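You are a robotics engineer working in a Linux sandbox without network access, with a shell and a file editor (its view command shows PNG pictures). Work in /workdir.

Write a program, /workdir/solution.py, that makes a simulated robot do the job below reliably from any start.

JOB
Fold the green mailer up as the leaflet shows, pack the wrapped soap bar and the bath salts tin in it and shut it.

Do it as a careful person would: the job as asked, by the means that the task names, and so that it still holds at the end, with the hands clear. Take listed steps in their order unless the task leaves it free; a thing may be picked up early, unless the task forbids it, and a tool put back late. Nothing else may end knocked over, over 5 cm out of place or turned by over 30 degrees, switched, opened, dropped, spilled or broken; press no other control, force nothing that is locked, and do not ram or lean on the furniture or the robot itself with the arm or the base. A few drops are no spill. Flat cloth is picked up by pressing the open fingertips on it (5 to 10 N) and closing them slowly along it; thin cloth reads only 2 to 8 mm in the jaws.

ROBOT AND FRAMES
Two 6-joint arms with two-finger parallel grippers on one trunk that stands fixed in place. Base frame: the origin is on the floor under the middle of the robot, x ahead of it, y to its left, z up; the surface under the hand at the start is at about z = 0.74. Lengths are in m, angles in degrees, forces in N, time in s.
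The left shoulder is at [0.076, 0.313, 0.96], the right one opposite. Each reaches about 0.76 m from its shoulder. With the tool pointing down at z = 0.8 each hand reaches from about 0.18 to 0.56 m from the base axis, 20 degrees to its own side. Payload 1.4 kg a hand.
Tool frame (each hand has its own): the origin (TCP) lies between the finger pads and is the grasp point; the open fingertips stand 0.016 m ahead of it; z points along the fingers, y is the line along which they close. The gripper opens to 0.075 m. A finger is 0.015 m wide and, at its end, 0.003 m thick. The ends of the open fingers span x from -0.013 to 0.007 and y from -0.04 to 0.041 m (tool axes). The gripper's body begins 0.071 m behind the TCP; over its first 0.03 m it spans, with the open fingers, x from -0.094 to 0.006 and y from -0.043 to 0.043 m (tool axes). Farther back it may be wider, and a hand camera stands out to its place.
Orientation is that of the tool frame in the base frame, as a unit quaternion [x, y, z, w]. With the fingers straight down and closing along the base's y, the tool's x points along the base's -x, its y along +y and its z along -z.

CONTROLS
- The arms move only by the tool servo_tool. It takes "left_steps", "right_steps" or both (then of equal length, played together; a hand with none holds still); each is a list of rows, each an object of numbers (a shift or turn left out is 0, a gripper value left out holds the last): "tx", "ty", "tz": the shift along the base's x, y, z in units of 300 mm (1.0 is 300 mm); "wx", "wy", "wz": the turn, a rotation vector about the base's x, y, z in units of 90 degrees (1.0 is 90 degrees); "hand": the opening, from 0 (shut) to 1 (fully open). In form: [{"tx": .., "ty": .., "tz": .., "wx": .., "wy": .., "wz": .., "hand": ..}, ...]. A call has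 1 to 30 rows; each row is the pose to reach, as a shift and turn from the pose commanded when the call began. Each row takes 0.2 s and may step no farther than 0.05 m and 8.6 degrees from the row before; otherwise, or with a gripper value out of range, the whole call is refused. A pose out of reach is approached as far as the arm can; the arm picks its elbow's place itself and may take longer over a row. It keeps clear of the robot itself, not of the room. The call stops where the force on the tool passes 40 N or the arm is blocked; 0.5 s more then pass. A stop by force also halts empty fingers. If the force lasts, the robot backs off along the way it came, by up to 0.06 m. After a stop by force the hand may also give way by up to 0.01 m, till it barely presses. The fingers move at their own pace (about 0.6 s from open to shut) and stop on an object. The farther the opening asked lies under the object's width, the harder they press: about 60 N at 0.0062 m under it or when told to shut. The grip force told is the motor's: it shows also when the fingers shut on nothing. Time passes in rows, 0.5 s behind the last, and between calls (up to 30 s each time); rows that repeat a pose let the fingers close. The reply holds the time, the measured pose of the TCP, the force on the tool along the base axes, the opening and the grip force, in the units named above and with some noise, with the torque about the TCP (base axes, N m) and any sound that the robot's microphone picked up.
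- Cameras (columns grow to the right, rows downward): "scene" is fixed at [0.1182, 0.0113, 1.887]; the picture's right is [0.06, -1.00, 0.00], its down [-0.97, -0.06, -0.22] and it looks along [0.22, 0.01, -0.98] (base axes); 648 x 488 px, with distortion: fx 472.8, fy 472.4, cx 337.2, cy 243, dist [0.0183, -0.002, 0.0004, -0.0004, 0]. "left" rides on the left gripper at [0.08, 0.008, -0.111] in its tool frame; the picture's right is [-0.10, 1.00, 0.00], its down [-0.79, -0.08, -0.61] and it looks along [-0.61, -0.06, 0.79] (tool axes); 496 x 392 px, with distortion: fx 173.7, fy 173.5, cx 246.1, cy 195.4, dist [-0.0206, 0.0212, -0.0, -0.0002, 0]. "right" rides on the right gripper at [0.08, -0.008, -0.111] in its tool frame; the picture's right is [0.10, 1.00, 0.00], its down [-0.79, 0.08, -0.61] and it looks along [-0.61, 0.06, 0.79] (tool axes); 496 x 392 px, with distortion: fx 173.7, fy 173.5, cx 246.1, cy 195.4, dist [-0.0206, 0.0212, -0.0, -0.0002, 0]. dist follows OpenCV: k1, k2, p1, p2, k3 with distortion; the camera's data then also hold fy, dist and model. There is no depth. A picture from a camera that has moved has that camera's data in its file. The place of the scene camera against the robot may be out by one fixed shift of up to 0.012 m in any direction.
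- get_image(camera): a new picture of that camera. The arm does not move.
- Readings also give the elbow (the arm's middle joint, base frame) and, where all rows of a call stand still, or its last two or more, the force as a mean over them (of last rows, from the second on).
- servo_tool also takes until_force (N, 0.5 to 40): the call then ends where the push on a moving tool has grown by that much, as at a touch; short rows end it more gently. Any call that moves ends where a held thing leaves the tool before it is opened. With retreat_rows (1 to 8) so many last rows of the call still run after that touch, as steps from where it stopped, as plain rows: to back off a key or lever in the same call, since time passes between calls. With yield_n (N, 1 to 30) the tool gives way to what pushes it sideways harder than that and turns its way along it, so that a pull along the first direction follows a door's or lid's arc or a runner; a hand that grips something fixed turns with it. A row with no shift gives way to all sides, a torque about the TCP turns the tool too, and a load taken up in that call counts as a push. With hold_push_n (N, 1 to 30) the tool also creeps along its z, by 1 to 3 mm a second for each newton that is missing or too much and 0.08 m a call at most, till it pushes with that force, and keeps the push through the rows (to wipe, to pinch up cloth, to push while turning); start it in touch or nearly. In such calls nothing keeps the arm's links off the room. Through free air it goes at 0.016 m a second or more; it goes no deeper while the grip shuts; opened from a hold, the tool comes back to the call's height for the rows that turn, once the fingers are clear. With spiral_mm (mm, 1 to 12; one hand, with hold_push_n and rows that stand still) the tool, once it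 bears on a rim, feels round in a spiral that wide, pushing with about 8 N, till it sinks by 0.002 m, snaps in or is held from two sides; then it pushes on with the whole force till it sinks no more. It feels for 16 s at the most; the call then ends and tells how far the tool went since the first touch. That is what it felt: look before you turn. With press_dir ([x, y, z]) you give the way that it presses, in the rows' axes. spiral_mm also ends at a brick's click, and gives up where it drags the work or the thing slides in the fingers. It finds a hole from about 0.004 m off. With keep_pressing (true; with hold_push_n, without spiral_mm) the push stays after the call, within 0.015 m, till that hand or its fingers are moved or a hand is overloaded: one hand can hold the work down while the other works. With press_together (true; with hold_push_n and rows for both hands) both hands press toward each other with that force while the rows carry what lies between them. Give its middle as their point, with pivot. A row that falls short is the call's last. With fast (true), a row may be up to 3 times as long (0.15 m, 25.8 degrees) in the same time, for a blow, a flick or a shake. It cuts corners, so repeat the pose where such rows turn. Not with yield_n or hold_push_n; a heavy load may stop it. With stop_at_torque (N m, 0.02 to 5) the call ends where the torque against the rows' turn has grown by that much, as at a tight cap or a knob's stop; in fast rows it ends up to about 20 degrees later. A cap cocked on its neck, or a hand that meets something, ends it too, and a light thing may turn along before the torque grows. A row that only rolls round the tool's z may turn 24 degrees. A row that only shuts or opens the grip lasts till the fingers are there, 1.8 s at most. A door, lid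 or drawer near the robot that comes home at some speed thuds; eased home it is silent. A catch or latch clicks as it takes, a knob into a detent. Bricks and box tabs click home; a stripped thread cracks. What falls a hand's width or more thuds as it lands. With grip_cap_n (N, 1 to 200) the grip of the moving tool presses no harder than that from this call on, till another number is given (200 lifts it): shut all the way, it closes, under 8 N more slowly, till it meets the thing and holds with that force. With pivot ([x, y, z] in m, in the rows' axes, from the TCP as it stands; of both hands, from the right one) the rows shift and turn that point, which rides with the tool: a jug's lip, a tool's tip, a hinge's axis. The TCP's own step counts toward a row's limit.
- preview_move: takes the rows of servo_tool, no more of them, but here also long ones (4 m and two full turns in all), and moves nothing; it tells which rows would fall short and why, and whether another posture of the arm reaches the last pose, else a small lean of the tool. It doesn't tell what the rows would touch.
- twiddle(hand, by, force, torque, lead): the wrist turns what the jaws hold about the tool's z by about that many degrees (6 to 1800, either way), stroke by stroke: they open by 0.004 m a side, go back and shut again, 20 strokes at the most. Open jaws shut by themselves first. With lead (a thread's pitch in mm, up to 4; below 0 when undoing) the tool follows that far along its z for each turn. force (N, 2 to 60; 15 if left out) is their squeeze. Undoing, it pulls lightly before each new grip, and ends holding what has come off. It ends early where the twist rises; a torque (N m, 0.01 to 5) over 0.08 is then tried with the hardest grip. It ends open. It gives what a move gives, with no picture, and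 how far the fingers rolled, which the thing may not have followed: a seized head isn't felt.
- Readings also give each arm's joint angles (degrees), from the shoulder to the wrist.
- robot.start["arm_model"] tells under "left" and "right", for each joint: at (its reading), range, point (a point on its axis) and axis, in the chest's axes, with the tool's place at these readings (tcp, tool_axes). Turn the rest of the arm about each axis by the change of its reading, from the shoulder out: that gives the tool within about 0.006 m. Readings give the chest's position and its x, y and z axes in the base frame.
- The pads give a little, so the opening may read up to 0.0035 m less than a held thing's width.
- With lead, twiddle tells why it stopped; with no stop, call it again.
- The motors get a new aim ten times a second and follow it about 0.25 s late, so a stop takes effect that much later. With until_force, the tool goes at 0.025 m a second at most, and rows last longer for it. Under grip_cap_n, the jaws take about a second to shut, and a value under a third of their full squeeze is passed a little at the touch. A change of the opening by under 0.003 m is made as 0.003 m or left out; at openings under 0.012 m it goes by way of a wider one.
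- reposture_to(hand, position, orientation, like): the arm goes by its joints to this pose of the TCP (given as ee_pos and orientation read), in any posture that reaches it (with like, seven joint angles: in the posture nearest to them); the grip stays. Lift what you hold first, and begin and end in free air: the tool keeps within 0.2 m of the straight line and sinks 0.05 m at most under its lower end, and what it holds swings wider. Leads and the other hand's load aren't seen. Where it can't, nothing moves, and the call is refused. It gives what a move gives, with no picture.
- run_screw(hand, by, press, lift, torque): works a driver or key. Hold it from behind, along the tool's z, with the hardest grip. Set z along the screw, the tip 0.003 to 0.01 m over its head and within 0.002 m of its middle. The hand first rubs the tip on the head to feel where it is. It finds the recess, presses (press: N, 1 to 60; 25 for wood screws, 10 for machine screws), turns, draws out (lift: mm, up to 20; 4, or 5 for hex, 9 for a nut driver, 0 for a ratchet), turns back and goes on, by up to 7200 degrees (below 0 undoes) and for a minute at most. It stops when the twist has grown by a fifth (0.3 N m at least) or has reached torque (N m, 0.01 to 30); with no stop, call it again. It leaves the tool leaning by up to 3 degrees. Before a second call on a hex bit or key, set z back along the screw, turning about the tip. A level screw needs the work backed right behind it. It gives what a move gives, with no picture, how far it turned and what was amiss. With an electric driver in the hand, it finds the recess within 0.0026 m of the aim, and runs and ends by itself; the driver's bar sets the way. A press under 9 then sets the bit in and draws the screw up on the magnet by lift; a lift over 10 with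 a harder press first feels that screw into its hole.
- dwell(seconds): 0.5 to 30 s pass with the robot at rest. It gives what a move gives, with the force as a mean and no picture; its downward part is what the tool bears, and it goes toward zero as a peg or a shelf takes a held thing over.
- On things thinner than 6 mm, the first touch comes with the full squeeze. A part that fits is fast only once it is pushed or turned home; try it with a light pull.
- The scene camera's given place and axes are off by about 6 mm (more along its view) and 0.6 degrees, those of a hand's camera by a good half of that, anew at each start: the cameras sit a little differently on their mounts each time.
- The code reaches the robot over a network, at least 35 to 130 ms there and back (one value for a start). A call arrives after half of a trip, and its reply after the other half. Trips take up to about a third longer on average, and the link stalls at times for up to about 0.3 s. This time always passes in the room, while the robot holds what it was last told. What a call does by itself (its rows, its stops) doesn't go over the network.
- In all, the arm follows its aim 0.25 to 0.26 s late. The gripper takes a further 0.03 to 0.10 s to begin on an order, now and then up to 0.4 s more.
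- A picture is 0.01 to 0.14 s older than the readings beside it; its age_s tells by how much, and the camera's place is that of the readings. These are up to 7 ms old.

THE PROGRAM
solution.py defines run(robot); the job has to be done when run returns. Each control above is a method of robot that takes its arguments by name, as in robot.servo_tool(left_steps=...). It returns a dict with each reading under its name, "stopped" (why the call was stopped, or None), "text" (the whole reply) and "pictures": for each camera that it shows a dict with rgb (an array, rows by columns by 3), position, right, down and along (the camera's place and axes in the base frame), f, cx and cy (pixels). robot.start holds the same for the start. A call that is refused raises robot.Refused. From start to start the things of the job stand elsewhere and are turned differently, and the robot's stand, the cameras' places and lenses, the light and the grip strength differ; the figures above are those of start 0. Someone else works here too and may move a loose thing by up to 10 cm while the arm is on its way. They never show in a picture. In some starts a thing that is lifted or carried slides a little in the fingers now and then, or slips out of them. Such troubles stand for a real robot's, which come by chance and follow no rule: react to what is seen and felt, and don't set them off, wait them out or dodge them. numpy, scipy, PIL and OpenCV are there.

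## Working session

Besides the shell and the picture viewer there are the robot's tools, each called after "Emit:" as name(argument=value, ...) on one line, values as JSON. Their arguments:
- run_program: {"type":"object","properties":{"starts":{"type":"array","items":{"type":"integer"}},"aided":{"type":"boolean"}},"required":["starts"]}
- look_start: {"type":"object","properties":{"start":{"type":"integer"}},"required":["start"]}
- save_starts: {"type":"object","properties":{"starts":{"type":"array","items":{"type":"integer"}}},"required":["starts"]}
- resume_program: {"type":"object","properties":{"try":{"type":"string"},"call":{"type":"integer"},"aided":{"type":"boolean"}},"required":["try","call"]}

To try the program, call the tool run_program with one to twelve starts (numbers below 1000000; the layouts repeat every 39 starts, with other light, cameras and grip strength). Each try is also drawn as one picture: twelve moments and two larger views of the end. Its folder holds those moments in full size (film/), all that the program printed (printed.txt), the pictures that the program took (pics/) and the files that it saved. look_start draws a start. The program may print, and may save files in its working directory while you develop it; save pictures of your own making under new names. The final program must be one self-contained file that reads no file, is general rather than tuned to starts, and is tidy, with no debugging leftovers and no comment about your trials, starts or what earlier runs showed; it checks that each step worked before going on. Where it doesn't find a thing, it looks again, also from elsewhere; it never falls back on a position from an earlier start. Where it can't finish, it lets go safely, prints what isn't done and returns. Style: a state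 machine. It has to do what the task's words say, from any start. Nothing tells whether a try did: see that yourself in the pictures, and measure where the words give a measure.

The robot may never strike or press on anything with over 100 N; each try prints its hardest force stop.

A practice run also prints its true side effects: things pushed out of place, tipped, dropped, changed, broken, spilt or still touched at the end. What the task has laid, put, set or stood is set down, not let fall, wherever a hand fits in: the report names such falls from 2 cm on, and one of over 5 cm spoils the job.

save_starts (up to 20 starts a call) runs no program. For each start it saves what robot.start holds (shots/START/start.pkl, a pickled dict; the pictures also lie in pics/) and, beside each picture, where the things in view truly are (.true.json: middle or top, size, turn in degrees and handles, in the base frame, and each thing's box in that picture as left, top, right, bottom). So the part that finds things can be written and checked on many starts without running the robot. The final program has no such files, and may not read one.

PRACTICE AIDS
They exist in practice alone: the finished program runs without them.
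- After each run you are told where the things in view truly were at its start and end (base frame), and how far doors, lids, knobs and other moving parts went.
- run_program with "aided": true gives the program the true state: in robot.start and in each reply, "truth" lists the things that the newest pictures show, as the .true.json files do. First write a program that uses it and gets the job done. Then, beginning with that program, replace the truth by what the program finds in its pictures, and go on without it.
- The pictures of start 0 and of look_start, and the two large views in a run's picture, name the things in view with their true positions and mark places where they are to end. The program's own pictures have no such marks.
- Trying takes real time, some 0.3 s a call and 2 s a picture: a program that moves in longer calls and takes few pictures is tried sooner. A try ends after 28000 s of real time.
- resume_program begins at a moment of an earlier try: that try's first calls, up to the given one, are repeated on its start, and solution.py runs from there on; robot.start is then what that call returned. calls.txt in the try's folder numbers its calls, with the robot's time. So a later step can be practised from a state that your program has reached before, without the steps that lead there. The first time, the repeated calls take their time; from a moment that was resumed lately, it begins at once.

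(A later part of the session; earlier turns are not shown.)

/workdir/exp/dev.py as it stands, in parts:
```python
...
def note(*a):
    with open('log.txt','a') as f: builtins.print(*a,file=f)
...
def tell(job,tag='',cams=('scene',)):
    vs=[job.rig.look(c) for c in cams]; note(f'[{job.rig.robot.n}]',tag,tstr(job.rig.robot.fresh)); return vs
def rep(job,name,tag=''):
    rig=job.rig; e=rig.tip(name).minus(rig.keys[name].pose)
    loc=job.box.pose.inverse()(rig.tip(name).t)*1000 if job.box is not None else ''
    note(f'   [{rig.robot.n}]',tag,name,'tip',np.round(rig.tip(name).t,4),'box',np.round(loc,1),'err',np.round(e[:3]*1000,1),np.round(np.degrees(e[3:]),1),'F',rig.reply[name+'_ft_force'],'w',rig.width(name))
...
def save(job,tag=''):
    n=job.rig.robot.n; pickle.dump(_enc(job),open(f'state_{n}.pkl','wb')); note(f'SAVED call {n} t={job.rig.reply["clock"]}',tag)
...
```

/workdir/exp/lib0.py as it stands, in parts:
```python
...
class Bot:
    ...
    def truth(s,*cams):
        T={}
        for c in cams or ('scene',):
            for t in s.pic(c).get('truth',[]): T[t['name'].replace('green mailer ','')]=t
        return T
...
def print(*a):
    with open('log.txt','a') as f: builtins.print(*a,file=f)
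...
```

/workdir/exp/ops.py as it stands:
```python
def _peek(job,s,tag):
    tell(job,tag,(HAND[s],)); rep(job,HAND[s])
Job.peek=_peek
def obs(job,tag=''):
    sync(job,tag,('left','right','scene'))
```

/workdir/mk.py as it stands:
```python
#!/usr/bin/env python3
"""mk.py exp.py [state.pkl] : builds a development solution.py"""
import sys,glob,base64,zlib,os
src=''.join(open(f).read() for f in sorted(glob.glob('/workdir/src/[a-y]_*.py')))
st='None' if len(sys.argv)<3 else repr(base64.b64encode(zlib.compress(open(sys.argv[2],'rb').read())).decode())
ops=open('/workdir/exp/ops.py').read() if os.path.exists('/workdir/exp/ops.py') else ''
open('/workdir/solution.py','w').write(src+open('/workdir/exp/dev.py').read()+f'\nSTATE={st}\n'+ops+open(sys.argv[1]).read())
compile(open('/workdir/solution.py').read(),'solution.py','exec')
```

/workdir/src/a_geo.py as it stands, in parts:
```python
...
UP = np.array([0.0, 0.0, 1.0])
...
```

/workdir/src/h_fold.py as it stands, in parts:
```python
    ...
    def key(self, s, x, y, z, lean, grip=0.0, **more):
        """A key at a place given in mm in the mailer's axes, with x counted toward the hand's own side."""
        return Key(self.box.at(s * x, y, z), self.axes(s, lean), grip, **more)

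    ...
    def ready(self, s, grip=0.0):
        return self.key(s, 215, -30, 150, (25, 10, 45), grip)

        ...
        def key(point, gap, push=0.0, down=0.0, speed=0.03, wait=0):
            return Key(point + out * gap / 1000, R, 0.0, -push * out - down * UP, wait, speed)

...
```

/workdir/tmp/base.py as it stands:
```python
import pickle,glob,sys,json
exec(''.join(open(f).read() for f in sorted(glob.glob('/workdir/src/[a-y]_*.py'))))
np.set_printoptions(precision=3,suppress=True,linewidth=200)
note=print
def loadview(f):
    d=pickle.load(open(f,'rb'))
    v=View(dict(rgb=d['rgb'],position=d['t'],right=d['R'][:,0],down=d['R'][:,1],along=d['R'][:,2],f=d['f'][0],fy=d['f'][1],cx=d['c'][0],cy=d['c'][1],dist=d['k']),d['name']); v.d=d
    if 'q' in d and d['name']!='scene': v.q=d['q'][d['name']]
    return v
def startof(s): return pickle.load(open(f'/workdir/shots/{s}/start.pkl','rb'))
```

Emit:
resume_program(try="061_start8", call=187, aided=true)

```text
start 8: the program ran to its end; ended at 275 s after 18 calls; force stops 0; side effects: pillow box is still touched; picture: runs/063_start8/film.png
truly, at the start (base frame, m): green mailer middle [0.437, -0.01, 0.741], turned -93.0 degrees; wrapped soap bar middle [0.572, 0.149, 0.749], turned -123.0 degrees; green mailer inside top [0.441, -0.011, 0.742], turned -93.0 degrees; bath salts tin middle [0.582, -0.338, 0.749], turned 94.0 degrees; green mailer left inner wall middle [0.447, 0.178, 0.741], turned to 0.0 degrees (shut 90.0, open 0.0); green mailer left wall top middle [0.445, 0.145, 0.741], turned to 0.0 degrees (shut 90.0, open 0.0); green mailer right inner wall middle [0.428, -0.198, 0.741], turned to 0.0 degrees (shut 90.0, open 0.0); green mailer left front ear middle [0.358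, 0.107, 0.741], turned to -0.0 degrees (shut 90.0, open 0.0); green mailer left outer wall middle [0.443, 0.111, 0.741], turned to -0.0 degrees (shut 90.0, open 0.0); green mailer right wall top middle [0.43, -0.165, 0.741], turned to 0.0 degrees (shut 90.0, open 0.0)
truly, at the end (base frame, m): green mailer middle [0.373, 0.012, 0.741], turned -89.0 degrees; wrapped soap bar middle [0.558, 0.168, 0.749], turned -155.0 degrees; green mailer inside top [0.377, 0.012, 0.742], turned -89.0 degrees; bath salts tin middle [0.582, -0.338, 0.749], turned 94.0 degrees; green mailer front wall middle [0.314, 0.011, 0.771], turned to 82.9 degrees (shut 90.0, open 0.0); green mailer left outer wall middle [0.372, 0.134, 0.741], turned to 0.4 degrees (shut 90.0, open 0.0); green mailer left front ear middle [0.308, 0.124, 0.77], turned to -9.9 degrees (shut 90.0, open 0.0); green mailer back wall middle [0.434, 0.013, 0.772], turned to 80.7 degrees (shut 90.0, open 0.0); green mailer left back ear middle [0.443, 0.124, 0.768], turned to -25.7 degrees (shut 90.0, open 0.0); green mailer left wall top middle [0.371, 0.167, 0.741], turned to 0.0 degrees (shut 90.0, open 0.0); green mailer right front ear middle [0.34, -0.081, 0.773], turned to 81.5 degrees (shut 90.0, open 0.0); green mailer left inner wall middle [0.371, 0.2, 0.742], turned to -0.0 degrees (shut 90.0, open 0.0); green mailer right back ear middle [0.411, -0.079, 0.774], turned to 83.4 degrees (shut 90.0, open 0.0); green mailer lid middle [0.471, 0.014, 0.847], turned to -25.7 degrees (shut 90.0, open 0.0); green mailer right wall top middle [0.376, -0.119, 0.791], turned to 36.6 degrees (shut 90.0, open 0.0); green mailer right inner wall middle [0.375, -0.09, 0.804], turned to 73.2 degrees (shut 90.0, open 0.0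)
truly, parts that move: green mailer left inner wall turns from 90 (shut) to 0 (open) degrees: 0 at the start, 0 to 0 on the way, -0 at the end; green mailer left wall top turns from 90 (shut) to 0 (open) degrees: 0 at the start, 0 to 0 on the way, 0 at the end; green mailer right inner wall turns from 90 (shut) to 0 (open) degrees: 0 at the start, 0 to 126.3 on the way, 73.2 at the end; green mailer left front ear turns from 90 (shut) to 0 (open) degrees: -0 at the start, -9.9 to -0 on the way, -9.9 at the end; green mailer left outer wall turns from 90 (shut) to 0 (open) degrees: -0 at the start, -0 to 0.4 on the way, 0.4 at the end; green mailer right wall top turns from 90 (shut) to 0 (open) degrees: 0 at the start, 0 to 74 on the way, 36.6 at the end; green mailer right outer wall turns from 90 (shut) to 0 (open) degrees: 90.4 at the start, 88.9 to 90.4 on the way, 88.9 at the end; green mailer right front ear turns from 90 (shut) to 0 (open) degrees: 89.9 at the start, 81.5 to 90 on the way, 81.5 at the end
```

```bash
cd /workdir && ./lg && ./last 4 0.75 '*right' 8
```

```text
== /workdir/runs/063_start8
[189] leaned M [0.373, 0.012, 0.741] yaw -90.0 tilt 0 front=82 back=82 outerR=90 topR=50 innerR=126 earFR=90 earBR=90 wingR=9 earFL=-10 earBL=-26
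   [189]  right tip [ 0.3855 -0.0821  0.7639] box [85.  21.1 22.9] err [-8.8  3.7 -7.1] [0.6 2.7 1.6] F [-0.7, 1.6, 3.1] w 0.0093
SAVED call 189 t=262.4 
[191] 20 M [0.373, 0.012, 0.741] yaw -90.0 tilt 0 front=82 back=82 outerR=90 topR=51 innerR=125 earFR=90 earBR=90 wingR=9 earFL=-10 earBL=-26
   [191]  right tip [ 0.3904 -0.0805  0.7636] box [83.2 25.9 22.6] err [-3.9  5.4  0.6] [0.7 0.9 1.2] F [-2.9, 0.8, 5.8] w 0.0093
[193] 10 M [0.373, 0.012, 0.741] yaw -89.0 tilt 0 front=82 back=82 outerR=90 topR=52 innerR=124 earFR=90 earBR=90 wingR=9 earFL=-10 earBL=-26
   [193]  right tip [ 0.3943 -0.0799  0.7645] box [82.5 29.8 23.5] err [0.  5.9 8.5] [ 0.8 -0.4  1. ] F [-5.9, -0.7, 12.0] w 0.0093
[195] 8N M [0.373, 0.012, 0.741] yaw -89.0 tilt 0 front=82 back=82 outerR=90 topR=60 innerR=117 earFR=90 earBR=90 wingR=9 earFL=-10 earBL=-26
   [195]  right tip [ 0.3934 -0.0793  0.7622] box [81.9 28.9 21.2] err [-0.9  6.5  8.2] [ 0.6 -0.3  1.2] F [-9.0, -3.0, 22.9] w 0.009
SAVED call 195 t=266.5 
[197] 16N M [0.373, 0.012, 0.741] yaw -89.0 tilt 0 front=83 back=83 outerR=90 topR=71 innerR=106 earFR=90 earBR=90 wingR=9 earFL=-10 earBL=-26
   [197]  right tip [ 0.3901 -0.0795  0.7572] box [82.2 25.6 16.2] err [-4.2  6.3  3.2] [0.4 0.6 1.3] F [-6.9, -0.8, 25.6] w 0.009
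SAVED call 197 t=268.1 
[199] 16N shut M [0.373, 0.012, 0.741] yaw -89.0 tilt 0 front=83 back=83 outerR=90 topR=74 innerR=106 earFR=90 earBR=90 wingR=9 earFL=-10 earBL=-26
   [199]  right tip [ 0.388  -0.0823  0.7551] box [85.1 23.6 14.1] err [-6.3  3.5  1.1] [-0.1  0.9  1.3] F [-4.2, 0.3, 26.7] w 0.0061
SAVED call 199 t=270.2 
[201] open M [0.373, 0.012, 0.741] yaw -89.0 tilt 0 front=83 back=83 outerR=89 topR=60 innerR=98 earFR=89 earBR=89 wingR=9 earFL=-10 earBL=-26
   [201]  right tip [ 0.3964 -0.0773  0.7657] box [79.9 31.8 24.7] err [2.1 8.5 4.7] [ 1.6 -0.6  0.7] F [-0.7, 1.4, -2.6] w 0.0351
[205] free M [0.373, 0.012, 0.741] yaw -89.0 tilt 0 front=83 back=81 lid=-26 topR=37 innerR=73 earFR=82 earBR=83 earFL=-10 earBL=-26
SAVED call 205 t=275.3 
SAVED call 205 t=275.3 end
```

View /workdir/tmp/m.png

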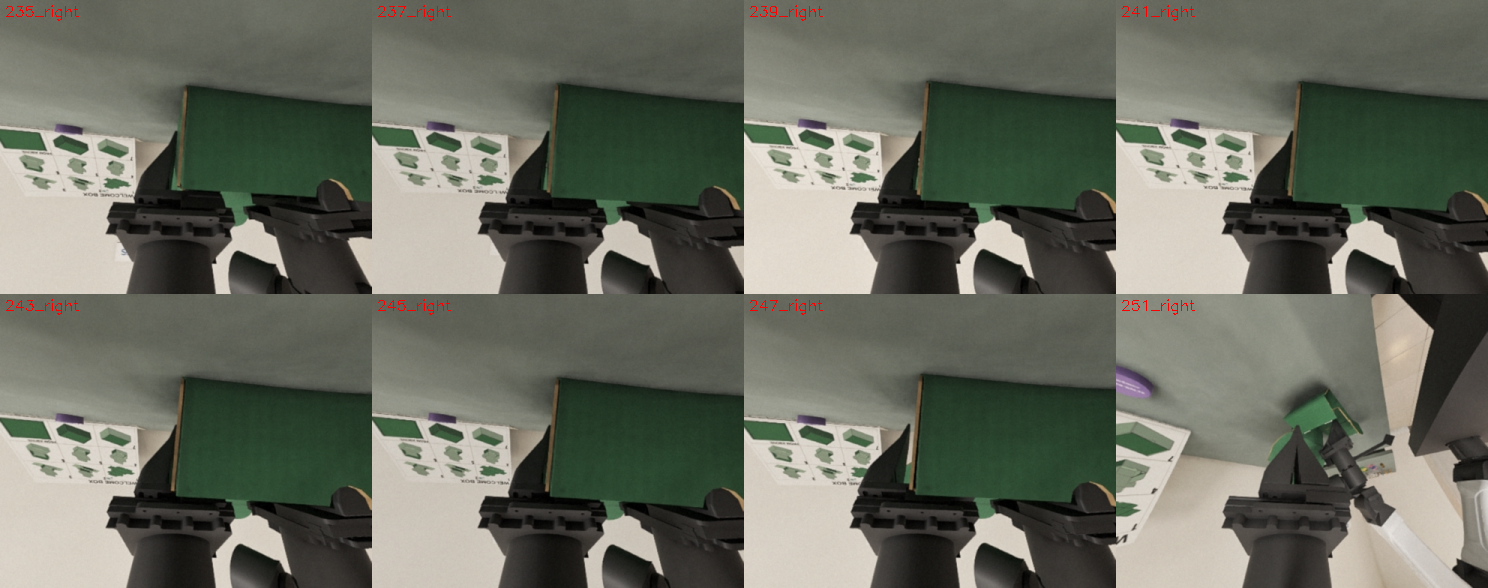

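```bash
cd /workdir && ls tmp | tr '\n' ' '; cat runs/063_start8/calls.txt | tail -8 | cut -c1-300; ls runs/063_start8 | head -30 | tr '\n' ' '; python3 - <<'E'
import pickle,glob
f=sorted(glob.glob('/workdir/runs/063_start8/view_0199*'))[0]
d=pickle.load(open(f,'rb'))
for k,v in d['truth'].items():
    if k in('green mailer','topR','innerR','outerR','green mailer inside','inside'): print(k,v)
print(list(d['truth']))
E
```

```text
base.py cal.pkl cal.py cal2.py dry.py fr.py fr2.py geo.py leaf.png left.png m.png mont.py o2.py ortho.py p1.py p2.py p3.py p4.py plan.py prof.py right.png sheet0.png sheet1.png sheet2.png sheet3.png sheet4.png t1.py tips.py tr.py 198 270.2 s servo_tool
199 270.2 s get_image
200 272.2 s servo_tool
201 272.3 s get_image
202 275.3 s servo_tool
203 275.3 s get_image
204 275.4 s get_image
205 275.4 s get_image
calls.txt film film.png log.txt pics printed.txt solution.py state_189.pkl state_195.pkl state_197.pkl state_199.pkl state_205.pkl view_0189_right.pkl view_0191_right.pkl view_0193_right.pkl view_0195_right.pkl view_0197_right.pkl view_0199_right.pkl view_0201_right.pkl view_0203_left.pkl view_0204_right.pkl view_0205_scene.pkl green mailer {'name': 'green mailer', 'centre': [0.373, 0.012, 0.741], 'size': [0.181, 0.112, 0.002], 'yaw': -89.0, 'tilt': 0, 'foot_top_z': [0.74, 0.742]}
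inside {'name': 'green mailer inside', 'top': [0.377, 0.012, 0.742], 'size': [0.142, 0.086], 'yaw': -89.0}
outerR {'name': 'green mailer right outer wall', 'centre': [0.375, -0.079, 0.772], 'moves': 'turns', 'axis': [-1.0, -0.02, 0.0], 'pivot': [0.375, -0.079, 0.741], 'now': 89.8, 'shut_open': [90.0, 0.0]}
innerR {'name': 'green mailer right inner wall', 'centre': [0.375, -0.074, 0.774], 'handles': [[0.375, -0.074, 0.751]], 'moves': 'turns', 'axis': [-1.0, -0.02, 0.0], 'pivot': [0.375, -0.074, 0.804], 'now': 106.2, 'shut_open': [90.0, 0.0]}
topR {'name': 'green mailer right wall top', 'centre': [0.375, -0.077, 0.804], 'moves': 'turns', 'axis': [-1.0, -0.02, 0.0], 'pivot': [0.375, -0.079, 0.803], 'now': 74.0, 'shut_open': [90.0, 0.0]}
['green mailer', 'wrapped soap bar', 'inside', 'bath salts tin', 'outerR', 'innerR', 'earBR', 'topR', 'earFR', 'front', 'outerL', 'earFL', 'back', 'earBL', 'topL', 'wingR']
```

View /workdir/tmp/leaf.png

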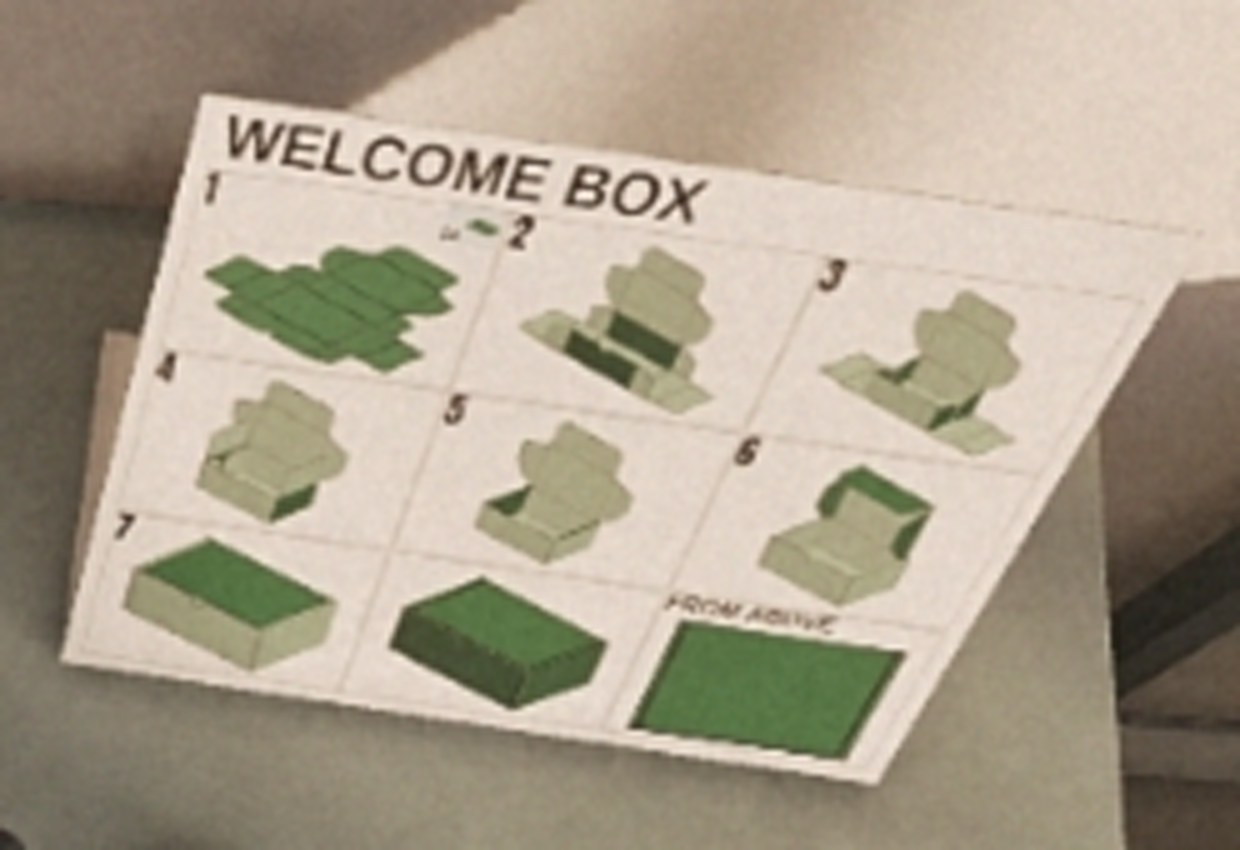

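```bash
cd /workdir && python3 - <<'E'
import cv2,glob
a=cv2.imread('runs/059_start8/pics/194_right.png')[0:110,230:450]
b=cv2.imread(sorted(glob.glob('runs/058_start8/pics/168_left.png'))[0])[90:200,150:370]
c=cv2.imread('runs/061_start8/pics/223_right.png')[90:200,200:420]
d=cv2.imread('runs/061_start8/pics/221_right.png')[130:240,200:420]
import numpy as np
m=np.vstack([np.hstack([a,b]),np.hstack([c,d])])
m=np.clip((m/255.)**0.7*255,0,255).astype(np.uint8)
cv2.imwrite('tmp/m.png',cv2.resize(m,None,fx=3.4,fy=3.4,interpolation=cv2.INTER_CUBIC))
E
```

```text
(no output)
```

View /workdir/tmp/m.png

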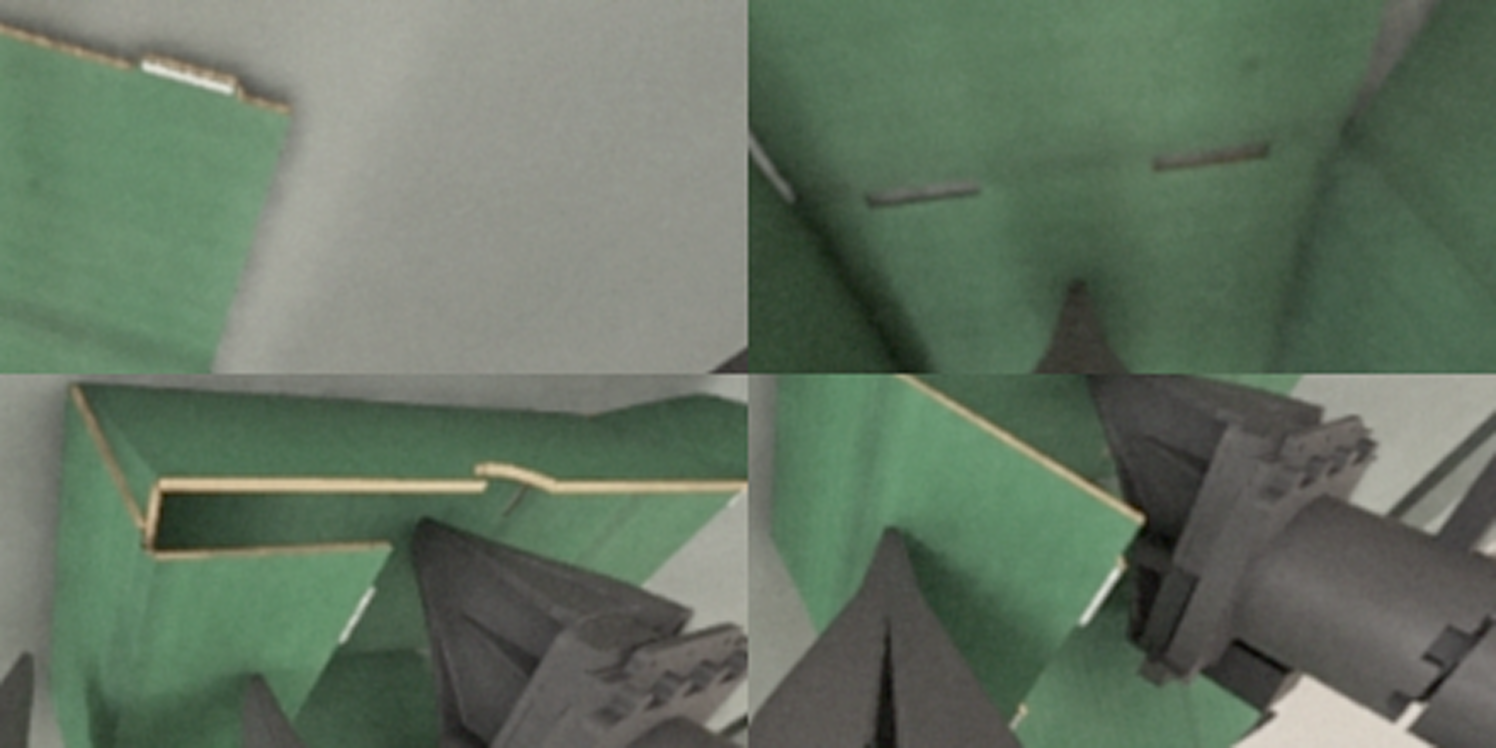

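```bash
cd /workdir && python3 - <<'E'
exec(open('/workdir/tmp/base.py').read())
import pickle
for f in ('runs/063_start8/state_199.pkl','runs/062_start8/state_201.pkl'):
    d=pickle.load(open(f,'rb'))['d']['rig']['d']
    print(d['clicks'],list(d['reply'])); print(d['reply']['text'][:300])
T=pickle.load(open('runs/063_start8/state_205.pkl','rb'))['d']['rig']['d']['robot']['d']['truth']
for k,v in T.items():
    if 'handles' in v: print(k,v)
E
cat tmp/tr.py | head -20; python3 - <<'E'
import json
d=json.load(open([f for f in __import__('glob').glob('/workdir/shots/8/pics/*scene*.true.json')][0]))
for t in (d if isinstance(d,list) else d.get('things',d)):
    if 'handles' in t: print(t['name'],t.get('centre'),t['handles'])
E
```

```text
0 ['stopped', 'text', 'clock', 'left_ee_pos', 'left_orientation', 'left_ft_force', 'left_mean force', 'left_torque', 'left_width', 'left_gripper_force', 'left_joint angles', 'left_elbow', 'right_ee_pos', 'right_orientation', 'right_ft_force', 'right_mean force', 'right_torque', 'right_width', 'right_gripper_force', 'right_joint angles', 'right_elbow', "right joints allow a turn about the tool's z of", 'chest position', 'chest axes', 'truth']
clock: 270.2
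left_ee_pos: [0.3562, 0.059, 0.7564]
left_orientation: [0.018, 0.99, -0.069, 0.118]
left_ft_force: [-1.2, 1.8, 19.9]
left_mean force: [-1.5, 0.56, 20.0]
left_torque: [-0.03, 0.04, -0.05]
left_width: 0.0
left_gripper_force: 44.4
left_joint angles: [36.0, 35.2, 0.0, 113.3, 15.8, 91.3, 33.
0 ['stopped', 'text', 'clock', 'left_ee_pos', 'left_orientation', 'left_ft_force', 'left_torque', 'left_width', 'left_gripper_force', 'left_joint angles', 'left_elbow', 'right_ee_pos', 'right_orientation', 'right_ft_force', 'right_torque', 'right_width', 'right_gripper_force', 'right_joint angles', 'right_elbow', "right joints allow a turn about the tool's z of", 'chest position', 'chest axes', 'truth']
clock: 272.6
left_ee_pos: [0.3552, 0.0588, 0.7563]
left_orientation: [0.019, 0.991, -0.07, 0.116]
left_ft_force: [-2.1, 1.7, 20.1]
left_torque: [-0.02, 0.0, 0.0]
left_width: 0.0
left_gripper_force: 44.2
left_joint angles: [36.0, 35.2, 0.0, 113.3, 15.9, 91.1, 33.7]
left_elbow: [0.1989, 0.1989, 1.1759
innerR {'name': 'green mailer right inner wall', 'centre': [0.375, -0.09, 0.804], 'handles': [[0.375, -0.069, 0.812]], 'moves': 'turns', 'axis': [-1.0, -0.02, 0.0], 'pivot': [0.376, -0.119, 0.793], 'now': 73.2, 'shut_open': [90.0, 0.0]}
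earFR {'name': 'green mailer right front ear', 'centre': [0.34, -0.081, 0.773], 'handles': [[0.359, -0.083, 0.772]], 'moves': 'turns', 'axis': [-0.12, 0.0, 0.99], 'pivot': [0.315, -0.077, 0.772], 'now': 81.5, 'shut_open': [90.0, 0.0]}
innerL {'name': 'green mailer left inner wall', 'centre': [0.371, 0.2, 0.742], 'handles': [[0.37, 0.223, 0.742]], 'moves': 'turns', 'axis': [1.0, 0.02, 0.0], 'pivot': [0.371, 0.17, 0.741], 'now': -0.0, 'shut_open': [90.0, 0.0]}
earFL {'name': 'green mailer left front ear', 'centre': [0.308, 0.124, 0.77], 'handles': [[0.305, 0.143, 0.765]], 'moves': 'turns', 'axis': [0.12, 0.0, -0.99], 'pivot': [0.312, 0.1, 0.772], 'now': -9.9, 'shut_open': [90.0, 0.0]}
earBR {'name': 'green mailer right back ear', 'centre': [0.411, -0.079, 0.774], 'handles': [[0.392, -0.081, 0.773]], 'moves': 'turns', 'axis': [-0.16, 0.0, -0.99], 'pivot': [0.436, -0.075, 0.772], 'now': 83.4, 'shut_open': [90.0, 0.0]}
earBL {'name': 'green mailer left back ear', 'centre': [0.443, 0.124, 0.768], 'handles': [[0.45, 0.141, 0.763]], 'moves': 'turns', 'axis': [0.16, 0.0, 0.99], 'pivot': [0.433, 0.101, 0.772], 'now': -25.7, 'shut_open': [90.0, 0.0]}
wingL {'name': 'green mailer left lid wing', 'centre': [0.47, 0.116, 0.848], 'handles': [[0.476, 0.139, 0.858]], 'moves': 'turns', 'axis': [0.57, -0.01, 0.82], 'pivot': [0.469, 0.093, 0.847], 'now': 1.2, 'shut_open': [90.0, 0.0]}
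wingR {'name': 'green mailer right lid wing', 'centre': [0.466, -0.092, 0.852], 'handles': [[0.47, -0.114, 0.863]], 'moves': 'turns', 'axis': [-0.54, -0.01, -0.84], 'pivot': [0.468, -0.069, 0.848], 'now': 9.0, 'shut_open': [90.0, 0.0]}
tuck {'name': 'green mailer tuck flap', 'centre': [0.499, 0.001, 0.924], 'handles': [[0.509, 0.001, 0.941]], 'moves': 'turns', 'axis': [-0.04, -1.0, 0.0], 'pivot': [0.486, 0.001, 0.899], 'now': 0.3, 'shut_open': [90.0, 0.0]}
import json,pickle,numpy as np
def truth(s):
    T={}
    for c in ['scene','left','right']:
        for t in json.load(open(f'shots/{s}/pics/000_{c}.true.json'))['things']:
            T.setdefault(t['name'],t)
    return T
if __name__=='__main__':
  for s in range(39):
    T=truth(s); d=pickle.load(open(f'shots/{s}/start.pkl','rb'))
    m=T['green mailer']; so=T.get('wrapped soap bar',{}); ti=T.get('bath salts tin',{})
    p=d['pictures']['scene']
    print(s,m['centre'],m['size'],m['yaw'],'soap',so.get('centre'),so.get('size'),so.get('yaw'),'tin',ti.get('centre'),ti.get('size'),'cam',np.round(p['position'],2),p['f'],p['rgb'].shape[:2])
  names=set()
  for s in range(39): names|=set(truth(s))
  print(names)
green mailer left inner wall [0.447, 0.178, 0.741] [[0.448, 0.2, 0.741]]
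green mailer right inner wall [0.428, -0.198, 0.741] [[0.427, -0.221, 0.741]]
green mailer left front ear [0.358, 0.107, 0.741] [[0.363, 0.126, 0.741]]
```

```bash
cd /workdir && cat > exp/e49.py <<'E'
def main(job):
    rig=job.rig; s=1
    def go(keys,tag,**k):
        job.go(s,keys,**k); tell(job,tag,('right',)); rep(job,'right')
    K=lambda x,y,z,l,g=0.009,**k: job.key(s,x,y,z,l,g,**k)
    go([K(90,30,13,(0,52,0),0.008,push=-16*UP,wait=3),K(91,34,13,(0,52,0),0.008,push=-22*UP,wait=2)],'22N',speed=0.03); save(job)
    go([K(91,34,13,(0,52,0),0.0,push=-22*UP,wait=5)],'22N shut',speed=0.03,squeeze=25); save(job)
    go([K(91,34,13,(0,52,0),0.008,push=-22*UP,wait=3),K(91,38,13,(0,52,0),0.008,push=-27*UP,wait=2)],'27N',speed=0.03); save(job)
    go([K(91,38,13,(0,52,0),0.0,push=-27*UP,wait=5)],'27N shut',speed=0.03,squeeze=25); save(job)
    go([K(88.4,30,20,(0,52,0),0.0),K(88.4,30,20,(0,52,0),0.035,wait=3)],'open')
    job.go(s,[K(88.4,10,90,(0,40,0),0.035),job.ready(s)]); obs(job,'free'); save(job)
E
./mk.py exp/e49.py runs/063_start8/state_199.pkl
```

```text
(no output)
```

Emit:
resume_program(try="063_start8", call=199, aided=true)

```text
start 8: the program ran to its end; ended at 277 s after 5 calls; force stops 1, the hardest at 43 N; side effects: pillow box is still touched; pillow box right side is still touched; pillow box right roll is still touched; picture: runs/064_start8/film.png
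truly, at the start (base frame, m): green mailer middle [0.437, -0.01, 0.741], turned -93.0 degrees; wrapped soap bar middle [0.572, 0.149, 0.749], turned -123.0 degrees; green mailer inside top [0.441, -0.011, 0.742], turned -93.0 degrees; bath salts tin middle [0.582, -0.338, 0.749], turned 94.0 degrees; green mailer left inner wall middle [0.447, 0.178, 0.741], turned to 0.0 degrees (shut 90.0, open 0.0); green mailer left wall top middle [0.445, 0.145, 0.741], turned to 0.0 degrees (shut 90.0, open 0.0); green mailer right inner wall middle [0.428, -0.198, 0.741], turned to 0.0 degrees (shut 90.0, open 0.0); green mailer left front ear middle [0.358, 0.107, 0.741], turned to -0.0 degrees (shut 90.0, open 0.0); green mailer left outer wall middle [0.443, 0.111, 0.741], turned to -0.0 degrees (shut 90.0, open 0.0); green mailer right wall top middle [0.43, -0.165, 0.741], turned to 0.0 degrees (shut 90.0, open 0.0)
truly, at the end (base frame, m): green mailer middle [0.374, 0.012, 0.741], turned -89.0 degrees; wrapped soap bar middle [0.558, 0.168, 0.749], turned -155.0 degrees; bath salts tin middle [0.582, -0.338, 0.749], turned 94.0 degrees; green mailer right outer wall middle [0.375, -0.079, 0.772], turned to 89.5 degrees (shut 90.0, open 0.0); green mailer right inner wall middle [0.375, -0.074, 0.773], turned to 95.3 degrees (shut 90.0, open 0.0); green mailer right back ear middle [0.41, -0.076, 0.773], turned to 89.5 degrees (shut 90.0, open 0.0); green mailer right wall top middle [0.375, -0.077, 0.803], turned to 84.0 degrees (shut 90.0, open 0.0); green mailer right front ear middle [0.34, -0.077, 0.773], turned to 89.5 degrees (shut 90.0, open 0.0); green mailer front wall middle [0.314, 0.011, 0.771], turned to 83.6 degrees (shut 90.0, open 0.0); green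 mailer left outer wall middle [0.372, 0.134, 0.741], turned to 0.4 degrees (shut 90.0, open 0.0); green mailer left front ear middle [0.308, 0.124, 0.77], turned to -9.9 degrees (shut 90.0, open 0.0); green mailer back wall middle [0.433, 0.013, 0.772], turned to 83.6 degrees (shut 90.0, open 0.0); green mailer left back ear middle [0.442, 0.124, 0.769], turned to -25.7 degrees (shut 90.0, open 0.0); green mailer left wall top middle [0.371, 0.167, 0.741], turned to 0.0 degrees (shut 90.0, open 0.0); green mailer right lid wing middle [0.465, -0.092, 0.852], turned to 9.0 degrees (shut 90.0, open 0.0); green mailer lid middle [0.466, 0.014, 0.849], turned to -25.7 degrees (shut 90.0, open 0.0)
truly, parts that move: green mailer left inner wall turns from 90 (shut) to 0 (open) degrees: 0 at the start, 0 to 0 on the way, 0 at the end; green mailer left wall top turns from 90 (shut) to 0 (open) degrees: 0 at the start, 0 to 0 on the way, 0 at the end; green mailer right inner wall turns from 90 (shut) to 0 (open) degrees: 0 at the start, 0 to 126.3 on the way, 95.3 at the end; green mailer left front ear turns from 90 (shut) to 0 (open) degrees: -0 at the start, -9.9 to -0 on the way, -9.9 at the end; green mailer left outer wall turns from 90 (shut) to 0 (open) degrees: -0 at the start, -0 to 0.4 on the way, 0.4 at the end; green mailer right wall top turns from 90 (shut) to 0 (open) degrees: 0 at the start, 0 to 84 on the way, 84 at the end; green mailer right outer wall turns from 90 (shut) to 0 (open) degrees: 90.4 at the start, 89.5 to 90.4 on the way, 89.5 at the end; green mailer right front ear turns from 90 (shut) to 0 (open) degrees: 89.9 at the start, 89.4 to 90 on the way, 89.5 at the end
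```

```bash
cd /workdir && ./lg
```

```text
== /workdir/runs/064_start8
[201] 22N M [0.373, 0.012, 0.741] yaw -89.0 tilt 0 front=83 back=83 outerR=90 topR=75 innerR=106 earFR=90 earBR=90 wingR=9 earFL=-10 earBL=-26
   [201]  right tip [ 0.3871 -0.0836  0.7522] box [86.4 22.7 11.2] err [-11.1   5.   -1.8] [-0.3  1.2  1.6] F [-10.4, 0.0, 29.5] w 0.0058
SAVED call 201 t=272.6 
[203] 22N shut M [0.374, 0.012, 0.741] yaw -89.0 tilt 0 front=83 back=83 outerR=90 topR=76 innerR=105 earFR=90 earBR=90 wingR=9 earFL=-10 earBL=-26
   [203]  right tip [ 0.3867 -0.0833  0.7517] box [86.1 22.3 10.7] err [-11.6   5.3  -2.3] [-0.3  1.4  1.6] F [-9.9, 1.2, 30.1] w 0.0058
SAVED call 203 t=274.7 
   TEXT 204 stops so far: 1, the hardest at 43 N
   TEXT 204 stopped in row 9 (right hand): the force on the tool passed its limit at 43 N (the readings are from after the stop); the commanded pose is now the measured one
Traceback (most recent call last):
  File "solution.py", line 864, in run
    try: main(job)
         ~~~~^^^^^
  File "solution.py", line 893, in main
    go([K(91,34,13,(0,52,0),0.008,push=-22*UP,wait=3),K(91,38,13,(0,52,0),0.008,push=-27*UP,wait=2)],'27N',speed=0.03); save(job)
    ~~^^^^^^^^^^^^^^^^^^^^^^^^^^^^^^^^^^^^^^^^^^^^^^^^^^^^^^^^^^^^^^^^^^^^^^^^^^^^^^^^^^^^^^^^^^^^^^^^^^^^^^^^^^^^^^^^
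  File "solution.py", line 889, in go
    job.go(s,keys,**k); tell(job,tag,('right',)); rep(job,'right')
    ~~~~~~^^^^^^^^^^^^
  File "solution.py", line 731, in go
    self.rig.move(**{HAND[s]: keys}, **more)
    ~~~~~~~~~~~~~^^^^^^^^^^^^^^^^^^^^^^^^^^^
  File "solution.py", line 361, in move
    self.send(orders, {'grip_cap_n': squeeze} if squeeze else {})
    ~~~~~~~~~^^^^^^^^^^^^^^^^^^^^^^^^^^^^^^^^^^^^^^^^^^^^^^^^^^^^
  File "solution.py", line 401, in send
    raise Trouble(f"a move was stopped: {self.reply['stopped'] or 'out of reach'}")
<run_path>.Trouble: a move was stopped: stopped in row 9 (right hand): the force on the tool passed its limit at 43 N (the readings are from after the stop); the commanded pose is now the measured one

SAVED call 204 t=277.3 end
```

```bash
cd /workdir && cat > exp/e50.py <<'E'
def main(job):
    rig=job.rig; s=1
    def go(keys,tag,**k):
        job.go(s,keys,**k); tell(job,tag,('right',)); rep(job,'right')
    K=lambda x,y,z,l,g=0.009,**k: job.key(s,x,y,z,l,g,**k)
    tell(job,'start',('right',)); rep(job,'right'); note(rig.reply['text'][-400:])
    go([K(88,26,12,(0,52,0),0.0,push=-18*UP,wait=5)],'shut',speed=0.1,squeeze=60); save(job)
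    go([K(88,26,12,(0,52,0),0.02,push=-18*UP,wait=5)],'open, pressed',speed=0.1)
    go([K(88.4,30,25,(0,52,0),0.02),K(88.4,30,25,(0,52,0),0.035,wait=3)],'open')
    job.go(s,[K(88.4,10,90,(0,40,0),0.035),job.ready(s)]); obs(job,'free'); save(job)
E
./mk.py exp/e50.py runs/064_start8/state_204.pkl
```

```text
(no output)
```

Emit:
resume_program(try="064_start8", call=204, aided=true)

```text
start 8: the program ran to its end; ended at 279 s after 2 calls; force stops 2, the hardest at 43 N; side effects: pillow box is still touched; pillow box right side is still touched; pillow box right inner is still touched; pillow box right roll is still touched; picture: runs/065_start8/film.png
truly, at the start (base frame, m): green mailer middle [0.437, -0.01, 0.741], turned -93.0 degrees; wrapped soap bar middle [0.572, 0.149, 0.749], turned -123.0 degrees; green mailer inside top [0.441, -0.011, 0.742], turned -93.0 degrees; bath salts tin middle [0.582, -0.338, 0.749], turned 94.0 degrees; green mailer left inner wall middle [0.447, 0.178, 0.741], turned to 0.0 degrees (shut 90.0, open 0.0); green mailer left wall top middle [0.445, 0.145, 0.741], turned to 0.0 degrees (shut 90.0, open 0.0); green mailer right inner wall middle [0.428, -0.198, 0.741], turned to 0.0 degrees (shut 90.0, open 0.0); green mailer left front ear middle [0.358, 0.107, 0.741], turned to -0.0 degrees (shut 90.0, open 0.0); green mailer left outer wall middle [0.443, 0.111, 0.741], turned to -0.0 degrees (shut 90.0, open 0.0); green mailer right wall top middle [0.43, -0.165, 0.741], turned to 0.0 degrees (shut 90.0, open 0.0)
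truly, at the end (base frame, m): green mailer middle [0.374, 0.012, 0.741], turned -89.0 degrees; wrapped soap bar middle [0.558, 0.168, 0.749], turned -155.0 degrees; bath salts tin middle [0.582, -0.338, 0.749], turned 94.0 degrees; green mailer right outer wall middle [0.375, -0.079, 0.773], turned to 90.0 degrees (shut 90.0, open 0.0); green mailer right inner wall middle [0.375, -0.074, 0.774], turned to 97.1 degrees (shut 90.0, open 0.0); green mailer right back ear middle [0.409, -0.076, 0.774], turned to 89.6 degrees (shut 90.0, open 0.0); green mailer right wall top middle [0.375, -0.076, 0.804], turned to 83.4 degrees (shut 90.0, open 0.0); green mailer right front ear middle [0.34, -0.077, 0.773], turned to 89.6 degrees (shut 90.0, open 0.0); green mailer front wall middle [0.314, 0.011, 0.771], turned to 83.8 degrees (shut 90.0, open 0.0); green mailer left outer wall middle [0.371, 0.134, 0.742], turned to 0.4 degrees (shut 90.0, open 0.0); green mailer left front ear middle [0.308, 0.124, 0.77], turned to -9.9 degrees (shut 90.0, open 0.0); green mailer back wall middle [0.433, 0.013, 0.773], turned to 83.8 degrees (shut 90.0, open 0.0); green mailer left back ear middle [0.441, 0.124, 0.77], turned to -25.7 degrees (shut 90.0, open 0.0); green mailer left wall top middle [0.371, 0.168, 0.742], turned to 0.0 degrees (shut 90.0, open 0.0); green mailer right lid wing middle [0.464, -0.092, 0.853], turned to 9.0 degrees (shut 90.0, open 0.0); green mailer lid middle [0.464, 0.014, 0.851], turned to -25.7 degrees (shut 90.0, open 0.0)
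truly, parts that move: green mailer left inner wall turns from 90 (shut) to 0 (open) degrees: 0 at the start, 0 to 0 on the way, 0 at the end; green mailer left wall top turns from 90 (shut) to 0 (open) degrees: 0 at the start, 0 to 0 on the way, 0 at the end; green mailer right inner wall turns from 90 (shut) to 0 (open) degrees: 0 at the start, 0 to 106.2 on the way, 97.1 at the end; green mailer left front ear turns from 90 (shut) to 0 (open) degrees: -0 at the start, -9.9 to -0 on the way, -9.9 at the end; green mailer left outer wall turns from 90 (shut) to 0 (open) degrees: -0 at the start, -0 to 0.4 on the way, 0.4 at the end; green mailer right wall top turns from 90 (shut) to 0 (open) degrees: 0 at the start, 0 to 84 on the way, 83.4 at the end; green mailer right outer wall turns from 90 (shut) to 0 (open) degrees: 89.8 at the start, 89.5 to 90 on the way, 90 at the end; green mailer right back ear turns from 90 (shut) to 0 (open) degrees: 90 at the start, 89.4 to 90 on the way, 89.6 at the end
```

```bash
cd /workdir && ./lg
```

```text
== /workdir/runs/065_start8
[205] start M [0.374, 0.012, 0.741] yaw -89.0 tilt 0 front=84 back=84 lid=-26 outerR=90 topR=84 innerR=95 earFR=90 earBR=90 wingR=9 earFL=-10 earBL=-26
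   [205]  right tip [ 0.393  -0.0792  0.7602] box [81.8 28.4 19.2] err [0. 0. 0.] [ 0. -0. -0.] F [-1.8, -0.1, 6.5] w 0.0081
0.1631, -0.194, 1.1911]
right joints allow a turn about the tool's z of: [80.0, -160.0]
chest position: [-0.0003, 0.0, 0.96]
chest axes: [[1.0, -0.0001, 0.0002], [0.0001, 1.0, 0.0], [-0.0002, 0.0, 1.0]]
stops so far: 1, the hardest at 43 N
stopped in row 9 (right hand): the force on the tool passed its limit at 43 N (the readings are from after the stop); the commanded pose is now the measured one
   TEXT 206 stops so far: 2, the hardest at 43 N
   TEXT 206 stopped in row 5 (right hand): the force on the tool passed its limit at 41 N (the readings are from after the stop); the commanded pose is now the measured one
Traceback (most recent call last):
  File "solution.py", line 864, in run
    try: main(job)
         ~~~~^^^^^
  File "solution.py", line 892, in main
    go([K(88,26,12,(0,52,0),0.0,push=-18*UP,wait=5)],'shut',speed=0.1,squeeze=60); save(job)
    ~~^^^^^^^^^^^^^^^^^^^^^^^^^^^^^^^^^^^^^^^^^^^^^^^^^^^^^^^^^^^^^^^^^^^^^^^^^^^
  File "solution.py", line 889, in go
    job.go(s,keys,**k); tell(job,tag,('right',)); rep(job,'right')
    ~~~~~~^^^^^^^^^^^^
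  File "solution.py", line 731, in go
    self.rig.move(**{HAND[s]: keys}, **more)
    ~~~~~~~~~~~~~^^^^^^^^^^^^^^^^^^^^^^^^^^^
  File "solution.py", line 361, in move
    self.send(orders, {'grip_cap_n': squeeze} if squeeze else {})
    ~~~~~~~~~^^^^^^^^^^^^^^^^^^^^^^^^^^^^^^^^^^^^^^^^^^^^^^^^^^^^
  File "solution.py", line 401, in send
    raise Trouble(f"a move was stopped: {self.reply['stopped'] or 'out of reach'}")
<run_path>.Trouble: a move was stopped: stopped in row 5 (right hand): the force on the tool passed its limit at 41 N (the readings are from after the stop); the commanded pose is now the measured one

SAVED call 206 t=278.9 end
```

```bash
cd /workdir && cat > exp/e50.py <<'E'
def main(job):
    rig=job.rig; s=1
    def go(keys,tag,**k):
        job.go(s,keys,**k); tell(job,tag,('right',)); rep(job,'right')
    K=lambda x,y,z,l,g=0.009,**k: job.key(s,x,y,z,l,g,**k)
    go([K(85,29,20,(0,52,0),0.03,wait=5)],'open, pressed',speed=0.1)
    go([K(86,30,30,(0,52,0),0.035,wait=3)],'lifted')
    job.go(s,[K(88.4,10,90,(0,40,0),0.035),job.ready(s)]); obs(job,'free'); save(job)
E
./mk.py exp/e50.py runs/064_start8/state_204.pkl
```

```text
(no output)
```

Emit:
resume_program(try="064_start8", call=204, aided=true)

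```text
start 8: the program ran to its end; ended at 284 s after 8 calls; force stops 1, the hardest at 43 N; side effects: pillow box is still touched; picture: runs/066_start8/film.png
truly, at the start (base frame, m): green mailer middle [0.437, -0.01, 0.741], turned -93.0 degrees; wrapped soap bar middle [0.572, 0.149, 0.749], turned -123.0 degrees; green mailer inside top [0.441, -0.011, 0.742], turned -93.0 degrees; bath salts tin middle [0.582, -0.338, 0.749], turned 94.0 degrees; green mailer left inner wall middle [0.447, 0.178, 0.741], turned to 0.0 degrees (shut 90.0, open 0.0); green mailer left wall top middle [0.445, 0.145, 0.741], turned to 0.0 degrees (shut 90.0, open 0.0); green mailer right inner wall middle [0.428, -0.198, 0.741], turned to 0.0 degrees (shut 90.0, open 0.0); green mailer left front ear middle [0.358, 0.107, 0.741], turned to -0.0 degrees (shut 90.0, open 0.0); green mailer left outer wall middle [0.443, 0.111, 0.741], turned to -0.0 degrees (shut 90.0, open 0.0); green mailer right wall top middle [0.43, -0.165, 0.741], turned to 0.0 degrees (shut 90.0, open 0.0)
truly, at the end (base frame, m): green mailer middle [0.374, 0.012, 0.741], turned -89.0 degrees; wrapped soap bar middle [0.558, 0.168, 0.749], turned -155.0 degrees; green mailer inside top [0.378, 0.012, 0.742], turned -89.0 degrees; bath salts tin middle [0.582, -0.338, 0.749], turned 94.0 degrees; green mailer front wall middle [0.314, 0.011, 0.771], turned to 83.7 degrees (shut 90.0, open 0.0); green mailer left outer wall middle [0.371, 0.134, 0.741], turned to 0.4 degrees (shut 90.0, open 0.0); green mailer left front ear middle [0.308, 0.123, 0.77], turned to -9.9 degrees (shut 90.0, open 0.0); green mailer back wall middle [0.433, 0.013, 0.772], turned to 83.6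 degrees (shut 90.0, open 0.0); green mailer left back ear middle [0.442, 0.124, 0.769], turned to -25.7 degrees (shut 90.0, open 0.0); green mailer left wall top middle [0.371, 0.167, 0.741], turned to 0.0 degrees (shut 90.0, open 0.0); green mailer right inner wall middle [0.375, -0.074, 0.774], turned to 103.5 degrees (shut 90.0, open 0.0); green mailer right front ear middle [0.341, -0.077, 0.773], turned to 89.5 degrees (shut 90.0, open 0.0); green mailer right outer wall middle [0.375, -0.079, 0.772], turned to 89.6 degrees (shut 90.0, open 0.0); green mailer left inner wall middle [0.37, 0.2, 0.742], turned to -0.0 degrees (shut 90.0, open 0.0); green mailer right wall top middle [0.375, -0.077, 0.804], turned to 75.7 degrees (shut 90.0, open 0.0); green mailer right back ear middle [0.41, -0.076, 0.773], turned to 89.5 degrees (shut 90.0, open 0.0)
truly, parts that move: green mailer left inner wall turns from 90 (shut) to 0 (open) degrees: 0 at the start, 0 to 0 on the way, -0 at the end; green mailer left wall top turns from 90 (shut) to 0 (open) degrees: 0 at the start, 0 to 0 on the way, 0 at the end; green mailer right inner wall turns from 90 (shut) to 0 (open) degrees: 0 at the start, 0 to 103.5 on the way, 103.5 at the end; green mailer left front ear turns from 90 (shut) to 0 (open) degrees: -0 at the start, -9.9 to -0 on the way, -9.9 at the end; green mailer left outer wall turns from 90 (shut) to 0 (open) degrees: -0 at the start, -0 to 0.4 on the way, 0.4 at the end; green mailer right wall top turns from 90 (shut) to 0 (open) degrees: 0 at the start, 0 to 84 on the way, 75.7 at the end; green mailer right outer wall turns from 90 (shut) to 0 (open) degrees: 89.5 at the start, 89.5 to 89.9 on the way, 89.6 at the end; green mailer right back ear turns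 from 90 (shut) to 0 (open) degrees: 89.4 at the start, 89.4 to 89.9 on the way, 89.5 at the end
```

```bash
cd /workdir && ./lg
```

```text
== /workdir/runs/066_start8
   TEXT 205 stops so far: 1, the hardest at 43 N
[206] open, pressed M [0.374, 0.012, 0.741] yaw -89.0 tilt 0 front=84 back=84 lid=-26 outerR=90 topR=83 innerR=97 earFR=90 earBR=90 wingR=9 earFL=-10 earBL=-26
   [206]  right tip [ 0.3961 -0.0773  0.7633] box [79.9 31.5 22.3] err [2.7 5.  2.3] [ 1.2 -0.8  0.7] F [-1.0, -0.9, 8.2] w 0.0302
   TEXT 207 stops so far: 1, the hardest at 43 N
[208] lifted M [0.374, 0.012, 0.741] yaw -89.0 tilt 0 front=84 back=84 outerR=90 topR=78 innerR=102 earFR=90 earBR=90 wingR=9 earFL=-10 earBL=-26
   [208]  right tip [ 0.3905 -0.0837  0.7629] box [86.4 26.1 21.9] err [-3.9 -0.2 -8.1] [-0.4  0.7  0.5] F [0.1, 1.3, -3.2] w 0.0351
   TEXT 209 stops so far: 1, the hardest at 43 N
[212] free M [0.374, 0.012, 0.741] yaw -89.0 tilt 0 front=84 back=84 lid=-26 outerR=90 topR=76 innerR=104 earFR=90 earBR=90 earFL=-10 earBL=-26
SAVED call 212 t=284.0 
SAVED call 212 t=284.0 end
```

```bash
cd /workdir && cat >> exp/ops.py <<'E'
def fine(job,*names): note('     ',' '.join(f"{k}={job.rig.robot.truth[k]['now']}" for k in names))
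E
cat > exp/e51.py <<'E'
def main(job):
    rig=job.rig; s=1
    def go(keys,tag,**k):
        job.go(s,keys,**k); tell(job,tag,('right',)); rep(job,'right'); fine(job,'outerR','topR','innerR')
    K=lambda x,y,z,l,g=0.009,**k: job.key(s,x,y,z,l,g,**k)
    go([K(88.4,30,13,(0,52,0),0.03,push=-16*UP,wait=4)],'open, pressed',speed=0.1)
    go([K(86,30,30,(0,52,0),0.035,wait=3)],'lifted',speed=0.05)
    job.go(s,[K(88.4,10,90,(0,40,0),0.035),job.ready(s)]); obs(job,'free'); fine(job,'outerR','topR','innerR'); save(job)
    for t in (10,30,30):
        rig.robot.dwell(seconds=t); tell(job,f'dwell {t}',('right',)); fine(job,'outerR','topR','innerR')
E
./mk.py exp/e51.py runs/063_start8/state_199.pkl
```

```text
(no output)
```

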